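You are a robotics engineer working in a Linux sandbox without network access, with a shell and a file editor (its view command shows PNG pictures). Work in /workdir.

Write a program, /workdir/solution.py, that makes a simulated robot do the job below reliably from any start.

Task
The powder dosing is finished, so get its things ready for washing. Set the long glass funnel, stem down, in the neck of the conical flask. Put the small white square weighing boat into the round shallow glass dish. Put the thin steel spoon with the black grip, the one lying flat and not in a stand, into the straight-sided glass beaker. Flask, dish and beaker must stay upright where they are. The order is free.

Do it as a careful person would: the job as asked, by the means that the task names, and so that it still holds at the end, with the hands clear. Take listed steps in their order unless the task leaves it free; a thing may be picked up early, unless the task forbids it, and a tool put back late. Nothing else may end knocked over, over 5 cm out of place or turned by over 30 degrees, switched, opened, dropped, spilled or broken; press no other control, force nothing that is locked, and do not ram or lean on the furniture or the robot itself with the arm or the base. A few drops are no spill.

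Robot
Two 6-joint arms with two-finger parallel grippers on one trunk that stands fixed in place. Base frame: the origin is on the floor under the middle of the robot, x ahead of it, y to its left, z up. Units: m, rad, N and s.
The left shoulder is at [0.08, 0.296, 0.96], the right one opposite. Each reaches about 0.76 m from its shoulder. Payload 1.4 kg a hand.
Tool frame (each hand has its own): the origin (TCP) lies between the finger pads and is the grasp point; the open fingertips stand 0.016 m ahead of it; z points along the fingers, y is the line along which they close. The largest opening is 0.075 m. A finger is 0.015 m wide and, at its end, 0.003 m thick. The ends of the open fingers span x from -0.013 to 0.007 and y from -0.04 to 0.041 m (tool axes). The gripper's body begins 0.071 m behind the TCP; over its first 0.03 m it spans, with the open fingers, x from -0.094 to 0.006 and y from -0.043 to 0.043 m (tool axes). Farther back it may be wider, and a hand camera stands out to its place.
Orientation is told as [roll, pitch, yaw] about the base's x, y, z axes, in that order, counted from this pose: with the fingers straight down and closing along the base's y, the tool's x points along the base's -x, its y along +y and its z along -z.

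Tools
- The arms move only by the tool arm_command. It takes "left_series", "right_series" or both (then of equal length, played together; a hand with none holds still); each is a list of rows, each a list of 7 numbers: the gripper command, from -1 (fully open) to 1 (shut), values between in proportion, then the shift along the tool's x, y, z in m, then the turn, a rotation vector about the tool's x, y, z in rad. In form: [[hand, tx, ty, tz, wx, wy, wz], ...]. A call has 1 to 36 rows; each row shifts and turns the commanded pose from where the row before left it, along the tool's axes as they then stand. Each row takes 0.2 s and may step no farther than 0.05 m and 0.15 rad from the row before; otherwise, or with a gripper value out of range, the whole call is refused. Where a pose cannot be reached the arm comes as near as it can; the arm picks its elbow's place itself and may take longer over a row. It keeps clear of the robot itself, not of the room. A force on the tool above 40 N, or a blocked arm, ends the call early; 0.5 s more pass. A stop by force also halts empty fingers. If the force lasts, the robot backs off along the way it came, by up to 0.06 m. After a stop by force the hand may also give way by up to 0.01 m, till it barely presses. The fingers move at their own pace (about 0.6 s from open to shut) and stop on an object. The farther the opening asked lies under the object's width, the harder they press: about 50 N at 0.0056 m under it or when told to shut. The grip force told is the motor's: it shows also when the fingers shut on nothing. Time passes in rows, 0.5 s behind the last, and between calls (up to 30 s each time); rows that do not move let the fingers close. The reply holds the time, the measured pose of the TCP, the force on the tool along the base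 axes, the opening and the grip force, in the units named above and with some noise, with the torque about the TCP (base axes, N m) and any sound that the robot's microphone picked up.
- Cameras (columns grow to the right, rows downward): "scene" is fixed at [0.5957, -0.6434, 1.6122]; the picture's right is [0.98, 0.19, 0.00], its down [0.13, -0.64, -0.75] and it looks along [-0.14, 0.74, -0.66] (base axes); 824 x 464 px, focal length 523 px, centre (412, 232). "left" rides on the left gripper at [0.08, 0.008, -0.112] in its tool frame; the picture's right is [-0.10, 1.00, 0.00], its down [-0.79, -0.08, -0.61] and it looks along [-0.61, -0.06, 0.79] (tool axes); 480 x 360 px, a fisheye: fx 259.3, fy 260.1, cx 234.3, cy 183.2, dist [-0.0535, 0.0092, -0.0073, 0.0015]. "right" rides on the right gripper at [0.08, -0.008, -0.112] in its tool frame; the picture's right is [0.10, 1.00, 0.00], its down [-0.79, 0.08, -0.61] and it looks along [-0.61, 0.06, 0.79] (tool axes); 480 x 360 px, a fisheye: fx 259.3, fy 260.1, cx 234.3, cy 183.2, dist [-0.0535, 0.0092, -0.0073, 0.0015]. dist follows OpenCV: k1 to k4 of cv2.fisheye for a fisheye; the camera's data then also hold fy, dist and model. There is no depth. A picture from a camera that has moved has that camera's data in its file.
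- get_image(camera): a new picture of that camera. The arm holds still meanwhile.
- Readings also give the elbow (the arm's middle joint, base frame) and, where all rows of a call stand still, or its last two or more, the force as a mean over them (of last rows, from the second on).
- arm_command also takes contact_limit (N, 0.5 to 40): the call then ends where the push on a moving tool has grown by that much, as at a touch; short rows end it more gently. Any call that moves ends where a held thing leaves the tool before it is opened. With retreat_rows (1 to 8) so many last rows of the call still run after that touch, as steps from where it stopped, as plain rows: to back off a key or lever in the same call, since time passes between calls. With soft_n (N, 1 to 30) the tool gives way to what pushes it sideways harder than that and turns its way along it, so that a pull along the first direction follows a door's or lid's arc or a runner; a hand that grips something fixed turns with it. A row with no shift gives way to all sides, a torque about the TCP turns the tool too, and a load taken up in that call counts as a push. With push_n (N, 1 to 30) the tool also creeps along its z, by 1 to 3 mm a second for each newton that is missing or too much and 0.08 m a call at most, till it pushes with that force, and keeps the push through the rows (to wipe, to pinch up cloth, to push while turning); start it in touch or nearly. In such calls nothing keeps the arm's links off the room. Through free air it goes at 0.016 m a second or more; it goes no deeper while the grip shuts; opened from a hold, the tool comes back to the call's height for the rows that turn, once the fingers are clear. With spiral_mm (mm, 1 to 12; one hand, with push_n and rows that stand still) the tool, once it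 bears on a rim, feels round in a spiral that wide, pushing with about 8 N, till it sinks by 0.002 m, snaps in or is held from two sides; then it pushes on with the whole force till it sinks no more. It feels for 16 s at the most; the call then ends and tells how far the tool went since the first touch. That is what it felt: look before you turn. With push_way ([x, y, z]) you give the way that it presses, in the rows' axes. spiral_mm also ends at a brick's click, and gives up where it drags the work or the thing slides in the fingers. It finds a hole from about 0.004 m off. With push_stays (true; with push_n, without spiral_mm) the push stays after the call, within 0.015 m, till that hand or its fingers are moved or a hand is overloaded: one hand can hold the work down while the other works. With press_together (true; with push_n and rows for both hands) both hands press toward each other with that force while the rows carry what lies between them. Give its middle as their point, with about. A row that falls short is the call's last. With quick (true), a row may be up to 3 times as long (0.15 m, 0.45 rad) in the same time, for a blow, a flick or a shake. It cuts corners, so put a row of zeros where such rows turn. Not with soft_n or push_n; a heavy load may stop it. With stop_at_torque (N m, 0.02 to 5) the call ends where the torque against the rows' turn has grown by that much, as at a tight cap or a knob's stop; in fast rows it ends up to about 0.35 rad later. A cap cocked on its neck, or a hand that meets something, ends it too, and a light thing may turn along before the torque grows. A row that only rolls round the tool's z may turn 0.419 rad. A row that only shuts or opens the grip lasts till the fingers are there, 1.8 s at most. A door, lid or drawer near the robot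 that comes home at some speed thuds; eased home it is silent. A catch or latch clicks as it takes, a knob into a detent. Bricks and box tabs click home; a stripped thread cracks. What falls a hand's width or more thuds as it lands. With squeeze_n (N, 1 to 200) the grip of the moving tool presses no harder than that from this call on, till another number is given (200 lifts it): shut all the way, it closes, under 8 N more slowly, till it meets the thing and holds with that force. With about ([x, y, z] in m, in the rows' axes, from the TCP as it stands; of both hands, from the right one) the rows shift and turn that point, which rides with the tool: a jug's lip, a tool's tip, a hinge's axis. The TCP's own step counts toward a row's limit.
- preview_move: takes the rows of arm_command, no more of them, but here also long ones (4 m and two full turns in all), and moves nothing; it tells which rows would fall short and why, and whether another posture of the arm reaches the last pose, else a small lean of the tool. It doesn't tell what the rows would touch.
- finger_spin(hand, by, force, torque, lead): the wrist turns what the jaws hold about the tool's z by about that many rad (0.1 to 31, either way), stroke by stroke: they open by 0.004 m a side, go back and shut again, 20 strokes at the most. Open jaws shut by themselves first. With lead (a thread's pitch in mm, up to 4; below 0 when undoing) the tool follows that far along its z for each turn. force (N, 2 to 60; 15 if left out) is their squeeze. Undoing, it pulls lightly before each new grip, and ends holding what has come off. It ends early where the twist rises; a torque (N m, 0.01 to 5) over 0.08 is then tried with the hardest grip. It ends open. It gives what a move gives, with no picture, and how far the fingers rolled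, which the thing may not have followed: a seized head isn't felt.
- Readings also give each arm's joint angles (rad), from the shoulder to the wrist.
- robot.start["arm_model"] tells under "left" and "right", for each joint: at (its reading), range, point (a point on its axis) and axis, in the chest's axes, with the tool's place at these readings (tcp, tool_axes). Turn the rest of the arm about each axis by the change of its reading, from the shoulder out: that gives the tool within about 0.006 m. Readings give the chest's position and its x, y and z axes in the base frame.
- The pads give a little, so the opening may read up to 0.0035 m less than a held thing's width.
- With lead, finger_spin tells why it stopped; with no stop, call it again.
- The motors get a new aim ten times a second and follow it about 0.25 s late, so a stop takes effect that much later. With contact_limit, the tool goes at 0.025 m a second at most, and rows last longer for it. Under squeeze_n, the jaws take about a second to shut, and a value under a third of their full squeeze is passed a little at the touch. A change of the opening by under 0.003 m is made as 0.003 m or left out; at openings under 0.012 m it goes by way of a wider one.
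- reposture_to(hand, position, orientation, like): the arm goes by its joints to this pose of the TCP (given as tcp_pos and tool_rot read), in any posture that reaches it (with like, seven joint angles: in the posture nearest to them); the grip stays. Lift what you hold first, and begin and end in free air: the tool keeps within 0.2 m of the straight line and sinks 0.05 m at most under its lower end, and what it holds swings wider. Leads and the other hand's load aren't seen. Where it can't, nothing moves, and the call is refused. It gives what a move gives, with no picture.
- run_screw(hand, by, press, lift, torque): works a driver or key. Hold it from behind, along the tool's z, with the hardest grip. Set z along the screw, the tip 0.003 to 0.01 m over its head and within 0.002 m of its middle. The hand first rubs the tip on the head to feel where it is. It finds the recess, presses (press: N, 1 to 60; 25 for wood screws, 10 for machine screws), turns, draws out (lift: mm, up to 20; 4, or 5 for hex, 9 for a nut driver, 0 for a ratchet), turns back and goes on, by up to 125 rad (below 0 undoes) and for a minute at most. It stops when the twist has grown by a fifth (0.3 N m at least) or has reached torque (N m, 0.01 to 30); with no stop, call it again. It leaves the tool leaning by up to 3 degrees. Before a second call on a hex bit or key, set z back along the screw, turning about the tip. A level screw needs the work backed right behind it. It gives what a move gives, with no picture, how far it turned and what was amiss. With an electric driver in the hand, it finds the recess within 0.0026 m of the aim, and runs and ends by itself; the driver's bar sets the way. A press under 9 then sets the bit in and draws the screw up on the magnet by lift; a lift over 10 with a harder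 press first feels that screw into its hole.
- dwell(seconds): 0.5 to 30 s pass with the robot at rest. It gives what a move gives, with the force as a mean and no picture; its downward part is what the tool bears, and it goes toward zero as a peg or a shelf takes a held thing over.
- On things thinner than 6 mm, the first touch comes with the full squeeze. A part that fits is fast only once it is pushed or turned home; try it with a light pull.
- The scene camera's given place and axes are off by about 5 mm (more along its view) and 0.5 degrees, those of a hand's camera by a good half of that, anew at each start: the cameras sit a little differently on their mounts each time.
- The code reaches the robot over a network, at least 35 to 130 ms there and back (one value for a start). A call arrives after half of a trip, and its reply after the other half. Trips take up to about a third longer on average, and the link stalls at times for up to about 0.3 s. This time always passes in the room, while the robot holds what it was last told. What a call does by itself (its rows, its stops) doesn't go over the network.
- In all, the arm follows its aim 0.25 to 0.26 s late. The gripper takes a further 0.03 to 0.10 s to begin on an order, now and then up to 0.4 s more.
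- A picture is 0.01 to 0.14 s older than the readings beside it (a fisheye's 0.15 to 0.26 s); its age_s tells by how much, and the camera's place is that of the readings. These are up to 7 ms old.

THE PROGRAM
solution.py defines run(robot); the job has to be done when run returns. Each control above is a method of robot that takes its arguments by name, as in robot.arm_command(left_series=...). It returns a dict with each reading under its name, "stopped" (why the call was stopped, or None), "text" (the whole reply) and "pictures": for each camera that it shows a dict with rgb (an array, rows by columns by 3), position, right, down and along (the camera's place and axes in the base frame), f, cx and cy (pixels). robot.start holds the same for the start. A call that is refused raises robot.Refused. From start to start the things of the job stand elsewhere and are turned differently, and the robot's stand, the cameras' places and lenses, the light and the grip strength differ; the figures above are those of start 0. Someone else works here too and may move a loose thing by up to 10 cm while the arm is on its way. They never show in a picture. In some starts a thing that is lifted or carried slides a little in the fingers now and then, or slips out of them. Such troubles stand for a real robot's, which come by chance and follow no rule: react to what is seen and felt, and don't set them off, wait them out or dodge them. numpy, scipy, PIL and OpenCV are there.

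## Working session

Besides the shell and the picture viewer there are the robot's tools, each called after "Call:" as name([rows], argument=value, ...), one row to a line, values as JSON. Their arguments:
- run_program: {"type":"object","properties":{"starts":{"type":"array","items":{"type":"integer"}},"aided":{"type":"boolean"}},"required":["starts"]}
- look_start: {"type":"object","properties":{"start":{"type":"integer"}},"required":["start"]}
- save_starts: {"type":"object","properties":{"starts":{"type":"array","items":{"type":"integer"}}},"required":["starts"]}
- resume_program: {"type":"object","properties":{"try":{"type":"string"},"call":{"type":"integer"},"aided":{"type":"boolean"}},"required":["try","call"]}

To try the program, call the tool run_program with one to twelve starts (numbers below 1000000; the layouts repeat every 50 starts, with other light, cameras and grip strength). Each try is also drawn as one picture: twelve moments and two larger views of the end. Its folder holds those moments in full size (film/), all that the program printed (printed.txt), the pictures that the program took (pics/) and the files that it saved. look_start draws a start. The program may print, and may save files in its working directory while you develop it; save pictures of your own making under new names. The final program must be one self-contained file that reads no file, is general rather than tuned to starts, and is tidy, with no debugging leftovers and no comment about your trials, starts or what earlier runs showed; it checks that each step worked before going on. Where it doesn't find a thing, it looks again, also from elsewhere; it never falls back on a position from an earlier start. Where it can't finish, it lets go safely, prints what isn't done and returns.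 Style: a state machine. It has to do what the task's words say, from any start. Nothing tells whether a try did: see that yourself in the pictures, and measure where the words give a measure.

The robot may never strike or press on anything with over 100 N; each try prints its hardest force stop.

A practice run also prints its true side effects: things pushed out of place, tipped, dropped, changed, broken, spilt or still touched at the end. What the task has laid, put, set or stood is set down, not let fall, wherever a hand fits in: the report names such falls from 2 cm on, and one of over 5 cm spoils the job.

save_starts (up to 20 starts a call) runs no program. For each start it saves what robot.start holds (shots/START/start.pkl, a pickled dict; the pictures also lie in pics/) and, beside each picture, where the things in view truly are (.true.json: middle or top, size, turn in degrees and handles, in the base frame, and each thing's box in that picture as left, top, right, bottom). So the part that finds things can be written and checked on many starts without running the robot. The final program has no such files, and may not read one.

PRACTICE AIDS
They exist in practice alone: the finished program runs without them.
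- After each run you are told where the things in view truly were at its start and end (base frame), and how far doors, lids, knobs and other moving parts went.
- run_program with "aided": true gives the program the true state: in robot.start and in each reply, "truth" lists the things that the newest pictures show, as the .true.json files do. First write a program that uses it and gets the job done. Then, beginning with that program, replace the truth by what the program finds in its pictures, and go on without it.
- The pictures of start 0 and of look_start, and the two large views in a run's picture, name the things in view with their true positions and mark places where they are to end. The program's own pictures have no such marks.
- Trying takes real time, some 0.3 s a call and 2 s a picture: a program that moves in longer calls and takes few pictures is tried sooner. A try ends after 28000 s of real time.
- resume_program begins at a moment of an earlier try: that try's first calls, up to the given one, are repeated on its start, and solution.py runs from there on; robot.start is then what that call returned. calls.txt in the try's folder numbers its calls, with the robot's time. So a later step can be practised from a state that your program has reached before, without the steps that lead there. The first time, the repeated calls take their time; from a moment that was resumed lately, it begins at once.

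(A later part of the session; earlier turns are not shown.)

```bash
cd /workdir; cat parts/p5_task.py
```

```text
# ------------------------------------------------------------------------------------ moving

class Driver:
    """Moves the arms to true poses and takes the pictures."""

    LAG = np.array([0.17, 0.55, 0.4, 0.4, 0.25, 0.25]) * DEG      # how far friction keeps each joint behind its aim

    def __init__(self, robot, world, planner):
        self.robot, self.world, self.planner = robot, world, planner

    def look(self, *cameras):
        return self.world.study({camera: self.robot.get_image(camera=camera)["pictures"][camera] for camera in cameras})

    def send(self, arm, steps, **options):
        rows = [[float(arm.grip), *map(float, step)] for step in steps]
        reply = self.robot.arm_command(**{arm.hand + "_series": rows}, **options)
        for each in self.world.arms.values():
            each.read(reply)
        for thing in self.world.things.values():
            if thing.holder is arm:
                thing.loosen(SLIP[thing.name] * min(len(rows) / 60, 0.5))
        if reply["stopped"]:
            arm.lead = np.zeros(6)
            raise Trouble(f"the {arm.hand} arm stopped: {reply['stopped']}")

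    def follow(self, arm, path, pace=1.0, rest=2):
        """Runs along a path of joint angles, easing in and out and leading by the joints' lag."""
        def steps_along(joints):
            poses = links(arm.hand, np.array(joints))[3]
            shift, axes = compose(inverse(pick_one(poses, slice(-1))), pick_one(poses, slice(1, None)))
            return np.hstack([shift, turn_of(axes)])

        effort = np.linalg.norm(steps_along(path).reshape(-1, 2, 3), axis=-1) / [0.028, 0.085]
        progress = np.r_[0, np.cumsum(effort.max(1) + 1e-9)]
        share = np.linspace(0, 1, int(1.3 * progress[-1] / pace) + 2)
        times = (share - 0.6 * np.sin(2 * np.pi * share) / (2 * np.pi)) * progress[-1]
        path = np.stack([np.interp(times, progress, angles) for angles in path.T], -1)
        aims = [path[0] + arm.lead]
        for joints, move in zip(path[1:], np.diff(path, axis=0)):
            arm.lead = np.clip(arm.lead + 1.5 * move, -self.LAG, self.LAG)
            aims.append(joints + arm.lead)
        steps = steps_along(aims + aims[-1:] * rest)
        for part in np.array_split(steps, (len(steps) - 1) // 36 + 1):
            self.send(arm, part)

    def travel(self, arm, pose, pace=1.0):
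        """Goes to a pose by any free path."""
        joints, room = arm.solve(pose)
        if room < -0.003:
            raise Trouble(f"the {arm.hand} arm does not reach")
        self.follow(arm, self.planner.route(arm, joints), pace)

    def glide(self, arm, pose, pace=0.4):
        """Goes straight to a pose near by."""
        share = np.linspace(0, 1, 9)[:, None]
        path = arm.solve(twisted(arm.pose(), share * twist_between(arm.pose(), pose)))[0]
        self.follow(arm, np.clip(path + (1 - share) * (arm.joints - path[0]), JOINT_LOW, JOINT_HIGH), pace, 3)

    def miss(self, arm, pose, point):
        """How far a point that rides with the tool is from where this pose would put it."""
        return apply(arm.pose()[1] - pose[1], point) + arm.pose()[0] - pose[0]

    def settle(self, arm, pose, point=np.zeros(3), within=0.0015):
        """Glides to a pose, and again while a point that rides with the tool is not there."""
        for _ in range(3):
            askew = np.linalg.norm(twist_between(arm.pose(), pose)[3:])
            if np.linalg.norm(self.miss(arm, pose, point) / within) > 1 or askew > 1.5 * DEG:
                self.glide(arm, pose)

    def open_to(self, arm, opening):
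        arm.grip = 1 - 2 * opening / OPEN
        self.send(arm, np.zeros((2, 6)))

    def shut(self, arm, force):
        arm.grip = 1.0
        self.send(arm, np.zeros((8, 6)), squeeze_n=force)

    def park(self, arm):
        """Takes an empty hand out of the way and opens it."""
        pose = np.array([0.3, 0.3 * SIDE[arm.hand], 1.12]), tool_axes(0.0, 35 * DEG)
        if np.linalg.norm(arm.pose()[0] - pose[0]) > 0.04:
            self.travel(arm, pose)
        if arm.grip > -1:
            self.open_to(arm, OPEN)


# ----------------------------------------------------------------------------- state machine

SQUEEZE = {"boat": 3, "spoon": 25, "funnel": 25}
VIEWPOINTS = ((0.40, 0.30, 1.09, 0, 25), (0.46, 0.15, 1.11, -20, 30), (0.46, 0.05, 1.11, -30, 38),
              (0.36, 0.38, 1.08, 15, 20), (0.34, 0.12, 1.07, -25, 15))        # x, y, z, yaw, tilt of the left hand
TRIES, SETBACKS = 10, 24                                                      # for each thing; in all


class State(enum.Enum):
    RAISE = "lift the hands over the bench"
    SURVEY = "find all things"
    CHOOSE = "pick the next thing, the hand and the grip"
    PREPARE = "set the other hand to watch the vessel"
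    APPROACH = "bring the hand over the thing"
    GRASP = "take hold of the thing"
    LIFT = "lift the thing"
    CARRY = "bring the thing over its vessel"
    ALIGN = "line the thing up with the vessel's mouth"
    LOWER = "lower the thing in"
    RELEASE = "let go and draw back"
    CHECK = "see that the thing is in"
    LAY_DOWN = "lay the thing on the bench for a new grip"
    RECOVER = "get clear after a step that failed"
    FINISH = "check the whole job"
    DONE = "nothing more to do"


class Task:
    """Each state has a method of the same name that returns the next state or raises Trouble."""

    def __init__(self, robot):
        self.robot, self.world = robot, World(robot)
        self.planner = Planner(self.world)
        self.driver = Driver(robot, self.world, self.planner)
        self.done, self.failures = set(), []
        self.grasps, self.carries = dict.fromkeys(VESSEL, 0), 0
        self.thing = self.vessel = self.arm = self.helper = None      # the work in hand
        self.part = self.grip = self.way = None                       # its plan; with no way, it is only laid anew
        self.posted, self.posts = False, []                           # whether the helper watches, and from where it did

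    def run(self):
        state = State.RAISE
        while state is not State.DONE:
            try:
                STEP_NOTE(self, state)
                state = getattr(self, "do_" + state.name.lower())()
            except (Trouble, self.robot.Refused, np.linalg.LinAlgError) as trouble:
                print(f"Could not {state.value}: {trouble}")
                PRINT("TROUBLE", trouble)
                self.failures.append(state)
                state = State.RECOVER if len(self.failures) < SETBACKS + 6 else State.DONE
        for name, vessel in VESSEL.items():
            print(f"The {name} is in the {vessel}." if name in self.done else
                  f"NOT DONE: the {name} has not been seen in the {vessel}.")

    # What the states share.

    def watch(self, thing, *cameras):
        """Looks till the thing shows at rest, or has twice not shown."""
        unseen = 0
        for _ in range(10):
            before = thing.pose()
            self.driver.look(*cameras)
            unseen += not thing.seen()
            if unseen == 2 or thing.seen() and not differs(before, thing.pose(), 0.005, 4 * DEG):
                return

    def holding(self):
        return self.arm.grip == 1 and self.arm.opening > 0.6 * WIDTH[self.part]

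    def check_hold(self):
        if not self.holding():
            raise Trouble(f"the {self.thing.name} has left the fingers")

    def grasp_pose(self):
        return compose(self.thing.pose(), self.grip)

    def lowered(self, depth):
        grip = inverse(self.thing.seat()) if self.thing.holder is self.arm else self.grip
        return lowering(self.thing.name, grip, self.vessel.pose()[0], self.way, depth)

    def low_end(self):
        """The held thing's lower end, in the tool frame."""
        return compose(self.thing.seat(), (-LOW_END[self.thing.name] * UP, np.eye(3)))[0]

    def is_in(self, thing):
        """Whether the newest pictures show a thing with its lower end on its vessel's floor."""
        vessel = self.world.things[VESSEL[thing.name]]
        if not (thing.seen() and vessel.known):
            return False
        end = compose(thing.pose(), (-LOW_END[thing.name] * UP, np.eye(3)))[0] - vessel.pose()[0]
        upright = thing.pose()[1][2, 2] > 0.7
        return upright and end[2] < 0.018 and np.hypot(*end[:2]) < (0.018 if thing.name == "boat" else 0.038)

    def post_helper(self, *poses):
        """Brings the free hand to where it sees the vessel's mouth from the side, clear of the
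        working hand's way through these poses and into the vessel."""
        arm, last = self.arm, self.lowered(1)
        stops = [arm.solve(pose)[0] for pose in (*poses, self.lowered(0), last, withdrawn(self.thing.name, last))]
        postures = np.vstack([arm.joints] + [np.linspace(a, b, 3) for a, b in itertools.pairwise(stops)])
        mouth = self.vessel.pose()[0] + (PROFILES[self.vessel.name][-1].imag + 0.02) * UP
        pose = self.planner.lookout(self.helper, mouth, last[1][:, 1], np.vstack(arm.balls(postures, OPEN)), self.posts)
        if pose is not None:
            self.posts.append(pose[0])
            self.driver.travel(self.helper, pose)
            self.posted = True

    def park_helper(self):
        self.posted = False
        self.driver.park(self.helper)

    def park_both(self):
        self.posted = False
        stuck = self.failures.count(State.RECOVER) % 2 == 1           # then the other arm may be in the way
        for arm in sorted(self.world.arms.values(), key=lambda arm: (arm is self.arm) != stuck):
            self.driver.park(arm)

    # The states.

    def do_raise(self):
        pictures = self.robot.start["pictures"]
        self.world.study({"scene": pictures["scene"]})
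        for arm in self.world.arms.values():
            self.world.calibrate_mount(arm, pictures[arm.hand])
            position = arm.pose()[0]
            if position[2] < 1.0:
                self.driver.glide(arm, shifted(arm.pose(), (1.0 - position[2]) * UP), 1.0)
            high = [(np.array([0.3, 0.3 * SIDE[arm.hand], z]), tool_axes(0.0, tilt * DEG))
                    for z, tilt in ((1.05, 15), (1.12, 35))]
            self.driver.follow(arm, np.vstack([np.linspace(a, b, 8) for a, b in itertools.pairwise(
                [arm.joints] + [arm.solve(pose)[0] for pose in high])]))
        return State.SURVEY

    def do_survey(self):
        things = self.world.things.values()
        self.driver.look("scene", *SIDE)
        for (x, y, z, yaw, tilt), arm in itertools.product(VIEWPOINTS, self.world.arms.values()):
            if not any(thing.sought for thing in things):
                break
            side = SIDE[arm.hand]
            pose = np.array([x, y * side, z]), tool_axes(yaw * side * DEG, tilt * DEG)
            self.driver.park(self.planner.other(arm))
            if self.planner.margin(arm, pose, OPEN) > 0.01:
                self.driver.travel(arm, pose)
                self.driver.look(arm.hand, "scene")
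        for thing in things:
            thing.sought = not thing.known
        return State.CHOOSE

    def do_choose(self):
        self.done.update(name for name in VESSEL if self.is_in(self.world.things[name]))
        self.park_both()
        for name in VESSEL:
            thing, vessel = self.world.things[name], self.world.things[VESSEL[name]]
            located = thing.known and vessel.known and (thing.holder is None or thing.seen())
            if name in self.done or not located or self.grasps[name] >= TRIES or len(self.failures) >= SETBACKS:
                continue
            (margin, arm, self.grip, self.way), self.part = self.planner.taking(name, thing.pose()), name
            PRINT(name, margin, arm and arm.hand)
            if margin < ENOUGH and thing.fallen and name in STEM:
                other = self.planner.relaying(thing)
                PRINT("relay", other[0], other[2] and other[2][0], other[2] and compose(thing.pose(), other[2])[1][:, 2])
                if other[0] > margin + ENOUGH:
                    (margin, arm, self.grip), self.part, self.way = other, STEM[name], None
            if margin > -ENOUGH:
                self.grasps[name] += 1
                self.thing, self.vessel, self.arm, self.helper = thing, vessel, arm, self.planner.other(arm)
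                return State.APPROACH if self.way is None else State.PREPARE
        return State.FINISH

    def do_prepare(self):
        self.carries, self.posts = 0, []
        scene, = self.driver.look("scene")
        self.thing.backdrop = scene.gray, scene.usable
        if self.thing.name != "boat":
            self.post_helper(above(self.grasp_pose(), 0.09), self.grasp_pose())
            self.driver.look(self.helper.hand)
        return State.APPROACH

    def do_approach(self):
        arm, thing = self.arm, self.thing
        wide, planned = WIDE[self.part], self.grasp_pose()
        for height in (0.09, 0.035):
            pose = above(self.grasp_pose(), height)
            if height > 0.05 and self.planner.margin(arm, pose, wide) < 0.01:
                continue
            if height < 0.05 or self.planner.margin(arm, pose, OPEN) < 0.015:
                self.driver.open_to(arm, wide)
            self.driver.travel(arm, pose)
            self.watch(thing, "scene", arm.hand)
            if not thing.seen():
                thing.lose()
                raise Trouble(f"the {thing.name} is not there")
            if differs(planned, self.grasp_pose(), 0.025, 10 * DEG):
                return State.CHOOSE
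        return State.GRASP

    def do_grasp(self):
        arm, thing = self.arm, self.thing
        if self.planner.grasping(arm, thing.name, self.part, self.grasp_pose()) < -2 * ENOUGH:
            return State.CHOOSE
        for share in (0.5, 0.1):
            planned = self.grasp_pose()
            self.driver.glide(arm, twisted(planned, share * twist_between(planned, above(planned))))
            self.watch(thing, arm.hand)
            if not thing.seen():
                self.driver.look("scene", arm.hand)
            if thing.missed() or differs(planned, self.grasp_pose(), 0.01, 8 * DEG):
                raise Trouble(f"the {thing.name} is not between the fingers")
        self.driver.settle(arm, self.grasp_pose(), FINGERTIP)
        self.driver.shut(arm, SQUEEZE[thing.name])
        if not self.holding() or arm.opening > WIDTH[self.part] + 0.003:
            raise Trouble(f"the fingers did not close on the {thing.name} as planned")
        thing.attach(arm, squared(self.part, compose(inverse(arm.pose()), thing.pose())),
                     spread([0.002, 0.0008, 0.002], np.array([1.5, 2, 1.5]) * DEG))
        return State.LIFT

    def do_lift(self):
        self.driver.glide(self.arm, above(self.arm.pose(), 0.02))
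        self.check_hold()
        return State.CARRY

    def do_carry(self):
        arm, name, grip = self.arm, self.thing.name, inverse(self.thing.seat())
        self.carries += 1
        if self.way is None or self.carries > TRIES or len(self.failures) >= SETBACKS:
            return State.LAY_DOWN
        worth, margin, self.way = self.planner.placing(arm, name, grip)
        if self.posted and self.planner.placing(arm, name, grip, NOBODY)[0] > worth + ENOUGH:
            self.park_helper()
            _, margin, self.way = self.planner.placing(arm, name, grip)
        PRINT(margin, self.way)
        if margin < -ENOUGH:
            return State.LAY_DOWN
        pose = shifted(self.lowered(0), 0.025 * UP)
        if name == "boat" or arm.solve(pose)[1] < 0.003:
            pose = shifted(self.lowered(0), 0.01 * UP)
        self.driver.travel(arm, pose, 0.8)
        return State.ALIGN

    def do_align(self):
        arm, thing, vessel = self.arm, self.thing, self.vessel
        planned = self.lowered(0)
        if not self.posted and (thing.name != "boat" or self.carries > 1):
            self.post_helper()
        for _ in range(5):
            self.check_hold()
            self.watch(vessel, *[self.helper.hand] * self.posted, "scene", arm.hand)
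            if not vessel.seen() or thing.name != "boat" and not thing.seen():
                raise Trouble(f"the {thing.name} and the {vessel.name} do not both show")
            aim = self.lowered(0)
            if differs(planned, aim, 0.03, 8 * DEG):
                return State.CARRY
            off = self.driver.miss(arm, aim, self.low_end())
            if np.hypot(*off[:2]) < 0.004 and abs(off[2]) < 0.015 and not differs(aim, arm.pose(), 0.02, 3 * DEG):
                return State.LOWER
            self.driver.settle(arm, aim, self.low_end(), np.array([0.002, 0.002, 0.006]))
        raise Trouble(f"the {thing.name} does not come to rest over the {vessel.name}")

    def do_lower(self):
        arm, name = self.arm, self.thing.name
        for depth in {"boat": (0.75,), "spoon": (0.4, 0.85), "funnel": (0.2, 0.55, 0.9)}[name]:
            self.driver.glide(arm, self.lowered(depth))
            self.check_hold()
            planned = self.vessel.pose()
            self.driver.look(self.helper.hand if self.posted else arm.hand)
            if differs(planned, self.vessel.pose(), 0.008, np.pi):
                raise Trouble(f"the {self.vessel.name} has moved")
        self.driver.settle(arm, self.lowered(1), self.low_end(), np.array([0.002, 0.002, 0.003]))
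        return State.RELEASE

    def do_release(self):
        arm, thing, name = self.arm, self.thing, self.thing.name
        seat = compose(inverse(self.vessel.pose()), compose(self.lowered(1), thing.seat()))
        if name == "funnel":
            seat, doubt = ((FUNNEL_STEM + 0.004) * UP, np.eye(3)), spread([0.006, 0.006, 0.003], [4 * DEG, 4 * DEG, 0])
        elif name == "spoon":
            doubt = spread([0.01, 0.01, 0.005], [10 * DEG, 10 * DEG, 20 * DEG])
        else:
            seat = np.r_[seat[0][:2], 0.004], spin(2, yaw_of(seat))
            doubt = spread([0.005, 0.005, 0.001], [0, 0, 6 * DEG])
        thing.attach(self.vessel, seat, doubt)
        for opening in (0.013, 0.017, 0.021, 0.025, 0.029) if name == "funnel" else ():
            self.driver.open_to(arm, opening)              # the cone sinks between the fingers step by step
        self.driver.open_to(arm, LOOSE[name])
        self.driver.glide(arm, withdrawn(name, arm.pose()))
        return State.CHECK

    def do_check(self):
        thing = self.thing
        self.driver.look("scene", self.helper.hand, self.arm.hand)
        if not self.is_in(thing):
            self.park_both()
            thing.loosen(thing.doubt)
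            self.driver.look("scene", *SIDE)
        PRINT(thing.sightings, thing.seat()[0])
        if not self.is_in(thing):
            thing.sought = thing.fallen = True
            raise Trouble(f"the {thing.name} does not show in the {self.vessel.name}")
        return State.CHOOSE

    def do_lay_down(self):
        arm, thing = self.arm, self.thing
        self.park_helper()
        _, margin, pose = self.planner.laying(arm, thing.name, self.part, inverse(thing.seat()))
        PRINT(margin, pose[0], pose[1][:, 2])
        if margin < -2 * ENOUGH:
            raise Trouble(f"no free place for the {thing.name}")
        self.driver.travel(arm, above(pose), 0.8)
        self.driver.settle(arm, pose, FINGERTIP, 0.003)
        self.driver.open_to(arm, WIDE[self.part])
        thing.lose()
        thing.fallen = True
        self.driver.glide(arm, above(arm.pose(), 0.06))
        return State.SURVEY

    def do_recover(self):
        arm, thing, failed = self.arm, self.thing, self.failures[-1]
        if failed in (State.RECOVER, State.LAY_DOWN):                 # what seems to be in the way may be elsewhere
            self.driver.look("scene", *SIDE)
        if self.failures[-3:] == [State.RECOVER] * 3:
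            low = min(self.world.arms.values(), key=lambda each: each.pose()[0][2])
            self.driver.glide(low, above(low.pose(), 0.03))
        if arm is not None and thing.holder is arm:
            self.driver.shut(arm, SQUEEZE[thing.name])
            if self.holding():
                if failed is State.LOWER:
                    self.driver.glide(arm, shifted(arm.pose(), (self.lowered(0)[0][2] - arm.pose()[0][2]) * UP))
                self.park_helper()
                return State.CARRY
            if failed in (State.ALIGN, State.LOWER):
                return State.RELEASE
            thing.lose()
        if failed in (State.GRASP, State.LIFT, State.CARRY, State.LAY_DOWN):
            thing.fallen = True
            self.driver.open_to(arm, WIDE[self.part])
            if arm.pose()[0][2] < BENCH + 0.08:
                self.driver.glide(arm, above(arm.pose()))
        self.park_both()
        return State.SURVEY if len(self.failures) < SETBACKS else State.FINISH

    def do_finish(self):
        self.park_both()
        self.driver.look("scene", *SIDE)
        placed_things = [self.world.things[name] for name in sorted(self.done)]
        for thing in placed_things:
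            thing.sought = thing.missed()
        if any(thing.sought for thing in placed_things):
            self.driver.look("scene", *SIDE)
        for thing in placed_things:
            if thing.seen() and not self.is_in(thing):
                self.done.remove(thing.name)
                raise Trouble(f"the {thing.name} is no longer in the {VESSEL[thing.name]}")
        self.done.update(name for name in VESSEL if self.is_in(self.world.things[name]))
        return State.DONE


def run(robot):
    Task(robot).run()


def PRINT(*a): pass
def STEP_NOTE(*a): pass
```

```bash
cd /workdir; cat parts/p0_head.py parts/p1_robot.py parts/p3_world.py
```

```text
"""Gets the powder dosing things ready for washing.

The funnel goes stem down into the flask, the weighing boat into the dish and the spoon into
the beaker. Things are found by matching their outlines in the pictures, the same outlines tell
where the hands truly are, and every move is checked for reach and clearance before it is made.
"""
import contextlib
import copy
import enum
import itertools

import cv2
import numpy as np
from scipy.spatial.transform import Rotation

BENCH = 0.91                                  # height of the bench top
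UP = np.array([0.0, 0.0, 1.0])
SIDE = {"left": 1, "right": -1}
DEG = np.pi / 180


# ---------------------------------------------------------------------------------- geometry

def turn(vector):
    """Rotation matrices of rotation vectors (any leading shape)."""
    vector = np.asarray(vector, float)
    return Rotation.from_rotvec(vector.reshape(-1, 3)).as_matrix().reshape(vector.shape + (3,))


def turn_of(matrix):
    return Rotation.from_matrix(matrix).as_rotvec()


def spin(axis, angle):
    """Rotation matrices about base axis 0, 1 or 2."""
    angle = np.asarray(angle, float)
    i, j = (axis + 1) % 3, (axis + 2) % 3
    out = np.zeros(angle.shape + (3, 3))
    out[..., axis, axis] = 1
    out[..., i, i] = out[..., j, j] = np.cos(angle)
    out[..., j, i] = np.sin(angle)
    out[..., i, j] = -out[..., j, i]
    return out


def apply(matrix, vector):
    return np.einsum("...ij,...j->...i", matrix, vector)


def unit(vector):
    return vector / (np.linalg.norm(vector, axis=-1, keepdims=True) + 1e-12)


def compose(a, b):
    """Poses are pairs (position, rotation); this is pose b, given in frame a."""
    return a[0] + apply(a[1], b[0]), a[1] @ b[1]


def inverse(a):
    back = np.swapaxes(a[1], -1, -2)
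    return -apply(back, a[0]), back


def shifted(pose, by):
    return pose[0] + by, pose[1]


def twisted(pose, twist):
    """The pose moved by twist[:3] and turned about its own origin by twist[3:] (base axes)."""
    return pose[0] + twist[..., :3], turn(twist[..., 3:]) @ pose[1]


def twist_between(a, b):
    return np.r_[b[0] - a[0], turn_of(b[1] @ a[1].T)]


def differs(a, b, shift, angle):
    twist = twist_between(a, b)
    return np.linalg.norm(twist[:3]) > shift or np.linalg.norm(twist[3:]) > angle


def spread(shift, angle):
    """Uncertainty of a pose, as a twist of standard deviations."""
    return np.r_[np.broadcast_to(shift, 3), np.broadcast_to(angle, 3)]


# --------------------------------------------------------------------------- the robot's body

FINGERS_DOWN = np.diag([-1.0, 1.0, -1.0])
UPPER_ARM, FOREARM = np.array([0, 0, 0.264]), np.array([-0.06, 0, 0.245])
WRIST, HAND = np.array([0, 0, 0.074]), np.array([0.044, 0, 0.1664])
JOINT_LOW = np.array([-1.3, -1.536, 0.33, -1.536, -1.536, -2.059])
JOINT_HIGH = np.array([1.3, 2.059, 3.054, 1.536, 1.536, 2.059])
OPEN = 0.075


def tool_axes(yaw, tilt, roll=0.0):
    """Fingers down, then rolled about x, swung forward by tilt and turned by yaw."""
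    return spin(2, yaw) @ spin(0, roll) @ spin(1, -np.asarray(tilt)) @ FINGERS_DOWN


def arm_root(hand):
    return np.array([0.06, 0.3 * SIDE[hand], 0.96])


def links(hand, joints):
    """Frames of upper arm, forearm, wrist and tool, for joint angles of any leading shape."""
    q = np.moveaxis(joints, -1, 0)
    swing = spin(2, q[0])
    upper = arm_root(hand) + 0.02 * swing[..., 0], swing @ spin(1, q[1])
    fore = compose(upper, (UPPER_ARM, spin(1, q[2])))
    wrist = compose(fore, (FOREARM, spin(1, q[3])))
    roll = compose(wrist, (WRIST, spin(0, q[4]) @ spin(2, q[5])))
    return upper, fore, wrist, compose(roll, (HAND, np.eye(3)))


def joints_for(hand, pose):
    """Joint angles of tool poses, and how far these lie inside the arm's reach (m; < 0: beyond)."""
    pivot = pose[0] - apply(pose[1], HAND) - arm_root(hand)
    swing = np.arctan2(pivot[..., 1], pivot[..., 0])
    m = spin(2, -swing) @ pose[1]
    pitch = (np.arctan2(m[..., 0, 2], m[..., 2, 2]) + 1) % (2 * np.pi) - 1
    out = np.hypot(pivot[..., 0], pivot[..., 1]) - 0.02 - WRIST[2] * np.sin(pitch)
    up = pivot[..., 2] - WRIST[2] * np.cos(pitch)
    a, b, span = UPPER_ARM[2], np.linalg.norm(FOREARM), np.hypot(out, up)
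    bend = np.arccos(np.clip((span ** 2 - a * a - b * b) / (2 * a * b), -1, 1))
    shoulder = np.arctan2(out, up) - np.arctan2(b * np.sin(bend), a + b * np.cos(bend))
    elbow = bend + np.arctan2(-FOREARM[0], FOREARM[2])
    joints = np.stack([swing, shoulder, elbow, pitch - shoulder - elbow,
                       -np.arcsin(np.clip(m[..., 1, 2], -1, 1)), np.arctan2(m[..., 1, 0], m[..., 1, 1])], -1)
    return joints, a + b - span


def joint_room(joints):
    """How far the joints are from their limits, as a length at the hand."""
    return 0.15 * np.minimum(joints - JOINT_LOW, JOINT_HIGH - joints).min(-1)


def beads(start, end, count):
    """Balls (x, y, z, radius) in a row."""
    return np.linspace(start, end, count)


def hand_balls(hand, opening):
    """The gripper with its camera, as balls in the tool frame."""
    o, y = opening / 2, 0.008 * SIDE[hand]
    half = np.vstack([
        [[0.001, o + 0.002, 0.013, 0.003], [0.004, o + 0.002, 0.006, 0.003], [-0.005, o + 0.002, 0.006, 0.003]],
        beads([0.003, o + 0.003, -0.002, 0.004], [-0.002, o + 0.016, -0.056, 0.009], 6),
        beads([-0.010, o + 0.003, -0.002, 0.004], [-0.050, o + 0.012, -0.058, 0.012], 5),
        beads([-0.002, o + 0.016, -0.062, 0.011], [-0.083, o + 0.016, -0.062, 0.011], 6),
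        beads([-0.006, 0.031, -0.084, 0.016], [-0.082, 0.031, -0.084, 0.016], 4)])
    return np.vstack([half, half * [1, -1, 1, 1],
                      beads([-0.009, 0, -0.085, 0.016], [-0.079, 0, -0.085, 0.016], 3),
                      beads([-0.044, 0, -0.11, 0.034], [-0.044, 0, -0.166, 0.034], 3),
                      beads([-0.005, 0, -0.125, 0.01], [0.068, y, -0.122, 0.01], 5),
                      [[0.087, y, -0.121, 0.017]]])


LINK_BALLS = (beads([0, 0, 0.08, 0.05], [0, 0, 0.264, 0.05], 5),
              beads([-0.05, 0, 0.02, 0.046], [-0.06, 0, 0.245, 0.04], 7),
              np.array([[-0.025, 0, 0.02, 0.034], [0.022, 0, 0.04, 0.032], [-0.06, 0, 0.074, 0.044]]))


def placed(pose, balls):
    centres = balls[:, :3] @ np.swapaxes(pose[1], -1, -2) + pose[0][..., None, :]
    return np.concatenate([centres, np.broadcast_to(balls[:, 3:], centres.shape[:-1] + (1,))], -1)


# ---------------------------------------------------------------------- what the robot knows

NAMES = ("beaker", "funnel", "flask", "dish", "spoon", "boat")
VESSEL = {"boat": "dish", "spoon": "beaker", "funnel": "flask"}
BENCH_AREA = np.array([[0.33, -0.56], [0.9, 0.56]])
# The merit of an outline that confirms a thing at its place, and the merit that finds it anew.
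SEEN = {"beaker": 0.22, "funnel": 0.22, "flask": 0.22, "dish": 0.27, "spoon": 0.38, "boat": 0.22, "gripper": 0.22}
SEEN_OFF_BENCH = {"funnel": 0.22, "spoon": 0.25, "boat": 0.22}
FOUND = {"beaker": 0.37, "funnel": 0.34, "flask": 0.34, "dish": 0.36, "spoon": 0.45, "boat": 0.34}
CLEARLY = 0.12                                # merit beyond SEEN that leaves no doubt
SLIP = {"boat": spread([0.001, 0, 0.001], [0, 3 * DEG, 0]),         # how each may slide in the fingers
        "spoon": spread([0.005, 0, 0.005], [0, 14 * DEG, 0]), "funnel": spread([0.007, 0, 0.004], [0, 12 * DEG, 0])}


class Arm:
    """One arm: its readings and, by the belief's calibration, where it truly is."""

    ZEROS = 2 * DEG                                           # spreads: of the joints' zeros,
    SAG = 0.003                                               # of their give per N m,
    ROOT = spread(0.006, 0.3 * DEG)                           # of the arm's footing,
    PLAY = np.array([0.15, 0.15, 0.2, 0.3, 0.35, 0.35]) * DEG  # of the joints from stop to stop
    MOUNT = spread([0.003, 0.002, 0.0035], 0.3 * DEG)         # and of the camera on the hand

    def __init__(self, hand, belief, start):
        self.hand, self.belief = hand, belief
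        self.slots, self.mount_slots = belief.claim(21), belief.claim(6)
        self.joints, self.opening = self.joints_in(start), start[hand + "_opening"]
        self.grip, self.lead = -1.0, np.zeros(6)              # as commanded: the fingers; the aim's lead on the joints
        self.mount = compose(inverse(links(hand, self.joints)[3]), camera_pose(start["pictures"][hand]))

    def joints_in(self, reading):
        q, s = reading[self.hand + "_joint angles"], -SIDE[self.hand]
        return np.array([s * q[0], q[1], q[3], q[4], s * (q[5] - np.pi / 2), s * q[6]])

    def read(self, reading):
        joints = self.joints_in(reading)
        travel = np.linalg.norm(joints - self.joints)
        if travel > 0.004:
            self.belief.forget(self.slots[15:], 0.9 * np.exp(-travel / 0.7))
        self.joints, self.opening = joints, reading[self.hand + "_opening"]

    def joint_errors(self, joints, states):
        upper, fore, wrist, tool = links(self.hand, joints)
        s, e, w, h = (np.sum(point * spin(2, joints[..., 0])[..., 0], -1) for point in
                      (upper[0], fore[0], wrist[0], tool[0] - apply(tool[1], HAND - 0.05 * UP)))
        torques = 9.8 * np.stack([1.1 * e + 0.5 * w + 1.45 * h - 3.05 * s, 0.5 * w + 1.45 * h - 1.95 * e,
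                                  1.2 * (h - w)], -1)
        v = states[..., self.slots]
        sag = (0.002 + self.SAG * v[..., 6:9]) * torques
        return self.ZEROS * v[..., :6] + self.PLAY * v[..., 15:] + sag @ np.eye(6)[1:4]

    def footing(self, states):
        root = arm_root(self.hand), np.eye(3)
        return compose(twisted(root, self.ROOT * states[..., self.slots[9:15]]), inverse(root))

    def frames(self, joints, states=None):
        """True frames of the links for joint readings."""
        states = self.belief.mean if states is None else states
        footing = self.footing(states)
        return [compose(footing, frame) for frame in links(self.hand, joints + self.joint_errors(joints, states))]

    def pose_at(self, states):
        return self.frames(self.joints, states)[3]

    def pose(self):
        return self.pose_at(self.belief.mean)

    def mount_at(self, states):
        return twisted(self.mount, self.MOUNT * states[..., self.mount_slots])

    def camera(self):
        return Body(self.hand, np.r_[self.slots, self.mount_slots],
                    lambda states: compose(self.pose_at(states), self.mount_at(states)))

    def solve(self, pose):
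        """Joint readings that truly put the tool at the poses, and the room left to the arm's limits (m)."""
        true, reach = joints_for(self.hand, compose(inverse(self.footing(self.belief.mean)), pose))
        joints = true - self.joint_errors(true - self.joint_errors(true, self.belief.mean), self.belief.mean)
        return joints, np.minimum(joint_room(joints), reach - 0.002)

    def balls(self, joints, opening):
        frames = self.frames(joints)
        return np.concatenate([placed(frame, balls) for frame, balls in
                               zip(frames, LINK_BALLS + (hand_balls(self.hand, opening),))], -2)


class Thing(Body):
    """One of the job's things; it rests on the bench, or has a holder: a hand or a vessel."""

    def __init__(self, name, belief):
        super().__init__(name, belief.claim(6), None)
        self.own, self.belief, self.holder, self.doubt = self.slots, belief, None, None
        self.known, self.sought, self.fallen = False, True, False
        self.sightings = {}                         # merit beyond what is needed, in the newest pictures that can tell
        self.witnesses, self.evidence = set(), 0.0  # the cameras that have seen it where it was found; their last vote
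        self.bed = self.backdrop = None             # its pose and the scene before it was taken up

    def pose(self):
        return self.pose_at(self.belief.mean)

    def seen(self, surplus=0.0):
        return any(merit >= surplus for merit in self.sightings.values())

    def missed(self):
        return bool(self.sightings) and not self.seen()

    def vote(self):
        if self.sightings:
            self.evidence = sum(max(merit, -0.08) for merit in self.sightings.values())
        return self.evidence

    def rest(self, pose, shape):
        doubt = spread([0.02, 0.02, 0], [0, 0, 10 * DEG * (self.name in VESSEL)])
        self.belief.forget(self.own)
        self.slots, self.doubt, self.holder, self.sightings = self.own, doubt, None, {}
        self.shape, self.known, self.witnesses, self.evidence = shape, True, set(), 0.0
        self.pose_at = lambda states: twisted(pose, doubt * states[..., self.own])

    def attach(self, holder, seat, doubt):
        if self.holder is None:
            self.bed = self.pose()
        self.belief.forget(self.own)
        self.slots, self.doubt, self.holder, self.sightings = np.r_[self.own, holder.slots], doubt, holder, {}
        self.pose_at = lambda states: compose(holder.pose_at(states), twisted(seat, doubt * states[..., self.own]))

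    def lose(self):
        self.known, self.sought, self.holder, self.sightings, self.evidence = False, True, None, {}, 0.0

    def seat(self):
        return compose(inverse(self.holder.pose()), self.pose())

    def loosen(self, by):
        self.belief.loosen(self.own, np.divide(by, self.doubt, out=np.zeros(6), where=self.doubt > 0))


class World:
    """Keeps track of arms, cameras and things."""

    def __init__(self, robot):
        self.robot, self.belief, self.rng = robot, Belief(), np.random.default_rng(0)
        self.arms = {hand: Arm(hand, self.belief, robot.start) for hand in SIDE}
        self.things = {name: Thing(name, self.belief) for name in NAMES}
        self.trial = Thing("spoon", self.belief)
        slots, given = self.belief.claim(6), camera_pose(robot.start["pictures"]["scene"])
        doubt = spread(0.006, 0.45 * DEG)
        self.scene = Body("scene", slots, lambda states: twisted(given, doubt * states[..., slots]))

    def calibrate_mount(self, arm, picture):
        """Finds how the camera sits on its hand from the open fingers in its picture."""
        view = View(picture, Body(arm.hand, arm.mount_slots, arm.mount_at))
        fingers = Body("gripper", arm.mount_slots, lambda states: twisted((np.zeros(3), np.eye(3)), 0 * states[..., :6]))
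        merit, _, state = self.best_fit(view, fingers)
        if merit > SEEN["gripper"]:
            self.belief.fit([(view, fingers)], state, (1.5, 1), keep=True)

    def view(self, camera, picture):
        """The picture, with all that the robot's own body hides marked."""
        view = View(picture, self.scene if camera == "scene" else self.arms[camera].camera())
        eye = view.pose_at(self.belief.mean)
        for arm in self.arms.values():
            if arm.hand != camera:
                view.hide(arm.balls(arm.joints, arm.opening), eye, 0.004)
                continue
            mount = arm.mount_at(self.belief.mean)
            finger = np.vstack([FINGER_EDGE, [[-0.06, 0.0375, -0.06], [0.006, 0.0375, -0.06]]])
            for side in (1, -1):
                view.hide_hull((finger + [0, (arm.opening - OPEN) / 2, 0]) * [1, side, 1], mount)
            view.hide_hull(np.array(list(itertools.product((-0.09, 0.008), (-0.052, 0.052), (-0.061, -0.07)))), mount)
        return view

    def best_fit(self, view, thing, count=1200):
        """The best match of a thing near its believed pose: merit, share in view and state."""
        states = self.belief.draws(np.union1d(view.slots, thing.slots), count, self.rng)
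        rough = view.match(thing.shape, thing.pose_at(states), view.pose_at(states), 2, 2)[0]
        best = -np.inf, 0.0, 0.0, None
        for k in [0, *np.argsort(-rough)[:3]]:
            state, cost = self.belief.fit([(view, thing)], states[k])
            merit, share = view.match(thing.shape, thing.pose_at(state), view.pose_at(state))
            if merit - 0.004 * cost > best[0] and cost < 30:
                best = merit - 0.004 * cost, merit / max(share, 0.3), share, state
        return best[1:]

    def track(self, view, thing, surplus=0.0):
        """Takes in the view if it shows the thing about where it is believed to be; tells whether it did."""
        thing.sightings.pop(view.name, None)
        if view.match(thing.shape, thing.pose(), view.pose_at(self.belief.mean))[1] < 0.25:
            return False
        fits, shape = {}, thing.shape
        for thing.shape in {shape} | {posture[0] for posture in POSTURES[thing.name] if thing.fallen}:
            fits[thing.shape] = self.best_fit(view, thing)
        best = max(sorted(fits), key=lambda each: fits[each][0])
        merit, share, state = fits[best]
        NOTE(view, thing, merit, share)
        merit -= (SEEN_OFF_BENCH if thing.holder else SEEN)[thing.name]
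        thing.shape = best if merit >= surplus else shape
        if merit >= surplus:
            self.belief.fit([(view, thing)], state, (1.5, 1), keep=True)
            thing.witnesses.add(view.name)
            thing.sought &= len(thing.witnesses) < 2
        if merit >= surplus or merit < 0 and (share > 0.5 or state is None):
            thing.sightings[view.name] = merit
        return merit >= surplus

    def sweep(self, view, posture, area, yaws):
        """The best place for a thing in this posture on this part of the bench, with its merit."""
        shape, eye = posture[0], view.pose_at(self.belief.mean)
        x, y = (grid.ravel() for grid in np.meshgrid(*(np.arange(a, b, 0.005) for a, b in area.T)))
        spots = (np.stack([x, y, BENCH + 0 * x], -1) - eye[0]) @ eye[1]
        inside = (spots[:, 2] > 0) & (np.abs(view.project(spots) - view.centre) < view.centre + 20).all(1)
        doubt = view.doubt(shape, resting(posture, x, y, yaws[0]), eye)
        x, y, doubt = (values[inside & (doubt < 0.35)] for values in (x, y, doubt))
        rough = []
        for yaw, first in itertools.product(yaws, range(0, len(x), 4000)):
            part = slice(first, first + 4000)
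            poses = resting(posture, x[part], y[part], yaw)
            merit = view.match(shape, poses, eye, 2 if view.name == "scene" else 3, 2)[0] - doubt[part]
            rough += [(merit[k], *poses[0][k, :2], yaw) for k in np.argsort(-merit)[:12]]
        tried, best = [], (0.0, None)
        for _, *place in sorted(rough, reverse=True):
            if len(tried) < 10 and all((np.abs(np.subtract(place, old)) > [0.008, 0.008, 0.15]).any() for old in tried):
                tried.append(place)
                self.trial.rest(resting(posture, *place), shape)
                state, cost = self.belief.fit([(view, self.trial)], windows=(4, 3, 2.5, 2, 1.5, 1))
                pose, camera = self.trial.pose_at(state), view.pose_at(state)
                merit, share = view.match(shape, pose, camera)
                merit = merit / max(share, 0.75) - view.doubt(shape, pose, camera) - 0.004 * cost
                if merit > best[0]:
                    best = merit, pose
        return best

    def search(self, view, thing):
        """The poses on the bench, with their outlines, at which this view may show the thing."""
        area, yaw = BENCH_AREA, 0.0
        if not thing.sought:
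            area = np.clip(thing.pose()[0][:2] + [[-0.14], [0.14]], *BENCH_AREA)
            yaw = yaw_of(thing.pose())
        usable, eye = view.usable.copy(), view.pose_at(self.belief.mean)
        for other in self.things.values():
            if other is not thing and other.sightings.get(view.name, -1) >= 0:
                points = outline(other.shape, compose(inverse(other.pose()), eye)[0])[0]
                view.hide(placed(other.pose(), np.c_[points, np.full(len(points), 0.001)]), eye, 0)
        finds = []
        for posture in POSTURES[thing.name][:None if thing.fallen else 1]:
            lies = posture[2] % 180 > 0
            yaws = np.arange(0, 360, 5) if lies else np.arange(0, 90 if thing.name == "boat" else 180, 15)
            near = (np.cos(yaws * DEG) > 0.97) | (not lies) | thing.fallen
            for some in filter(len, (yaws[near], yaws[~near]) if thing.name in VESSEL else [yaws[:1]]):
                merit, pose = self.sweep(view, posture, area, yaw + some * DEG)
                NOTE(view, thing, merit, -1 if merit > FOUND[thing.name] else -2)
                if merit > FOUND[thing.name]:
                    finds.append((pose, posture[0]))
                    break
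        view.usable = usable
        return finds

    def find(self, views, thing):
        """Searches for a thing that is unknown or may have left its place; all views vote on each find."""
        def settle(body, finder, pose, shape):
            body.rest(pose, shape)
            for view in sorted(views, key=lambda view: view is not finder):
                self.track(view, body)
            return body.vote()

        self.trial.name = thing.name
        enough = 0 if thing.seen(CLEARLY) and not thing.sought else CLEARLY
        best = thing.vote() + 0.14 if thing.known else -np.inf, None
        for view in views:
            if thing.sightings.get(view.name, -1 if thing.sought else 1) < enough:
                for find in self.search(view, thing):
                    with self.belief.supposing():
                        votes = settle(self.trial, view, *find)
                    if votes > best[0]:
                        best = votes, (view, *find)
        if best[1]:
            NOTE(best[1][0], thing, best[0], -3)
            settle(thing, *best[1])

    def study(self, pictures):
        """Takes in all that these pictures, taken together, show; returns the views."""
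        views = [self.view(camera, picture) for camera, picture in pictures.items()]
        pairs = []
        for thing in sorted(self.things.values(), key=lambda thing: thing.holder is not None):
            thing.sightings = {}
            if thing.known:
                thing.loosen(spread(0.0005, 0.25 * DEG))
                pairs += [(view.against(*thing.backdrop) if view.name == "scene" and thing.holder and thing.backdrop
                           else view, thing) for view in views        # a hand's camera can't tell how its load has slid
                          if thing.holder is not self.arms.get(view.name, False)]
        SHOWN = pairs
        for surplus in (CLEARLY, 0):
            pairs = [pair for pair in pairs if not self.track(*pair, surplus)]
        for view, thing in pairs:
            if view.name in thing.sightings and isinstance(thing.holder, Arm):
                thing.loosen(SLIP[thing.name])
                self.track(view, thing)
            elif view.name in thing.sightings and view.name in self.arms and thing.seen(CLEARLY) and not thing.fallen:
                self.recalibrate(view, thing)
        for thing in self.things.values():
            if thing.sought or thing.holder is None:
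                self.find(views, thing)
            thing.vote()
        SHOW(self, views, SHOWN)
        return views

    def recalibrate(self, view, thing):
        """Takes back some trust in an arm whose camera shows a thing beside where the others clearly do."""
        slots = self.arms[view.name].slots
        with self.belief.supposing():
            self.belief.loosen(slots, 0.5)
            merit, share, _ = self.best_fit(view, thing)
        if merit > SEEN[thing.name] + CLEARLY and share > 0.5:
            NOTE(view, thing, merit, -4)
            self.belief.loosen(slots, 0.5)
            self.track(view, thing, CLEARLY)


def NOTE(*a): pass
def SHOW(*a): pass
```

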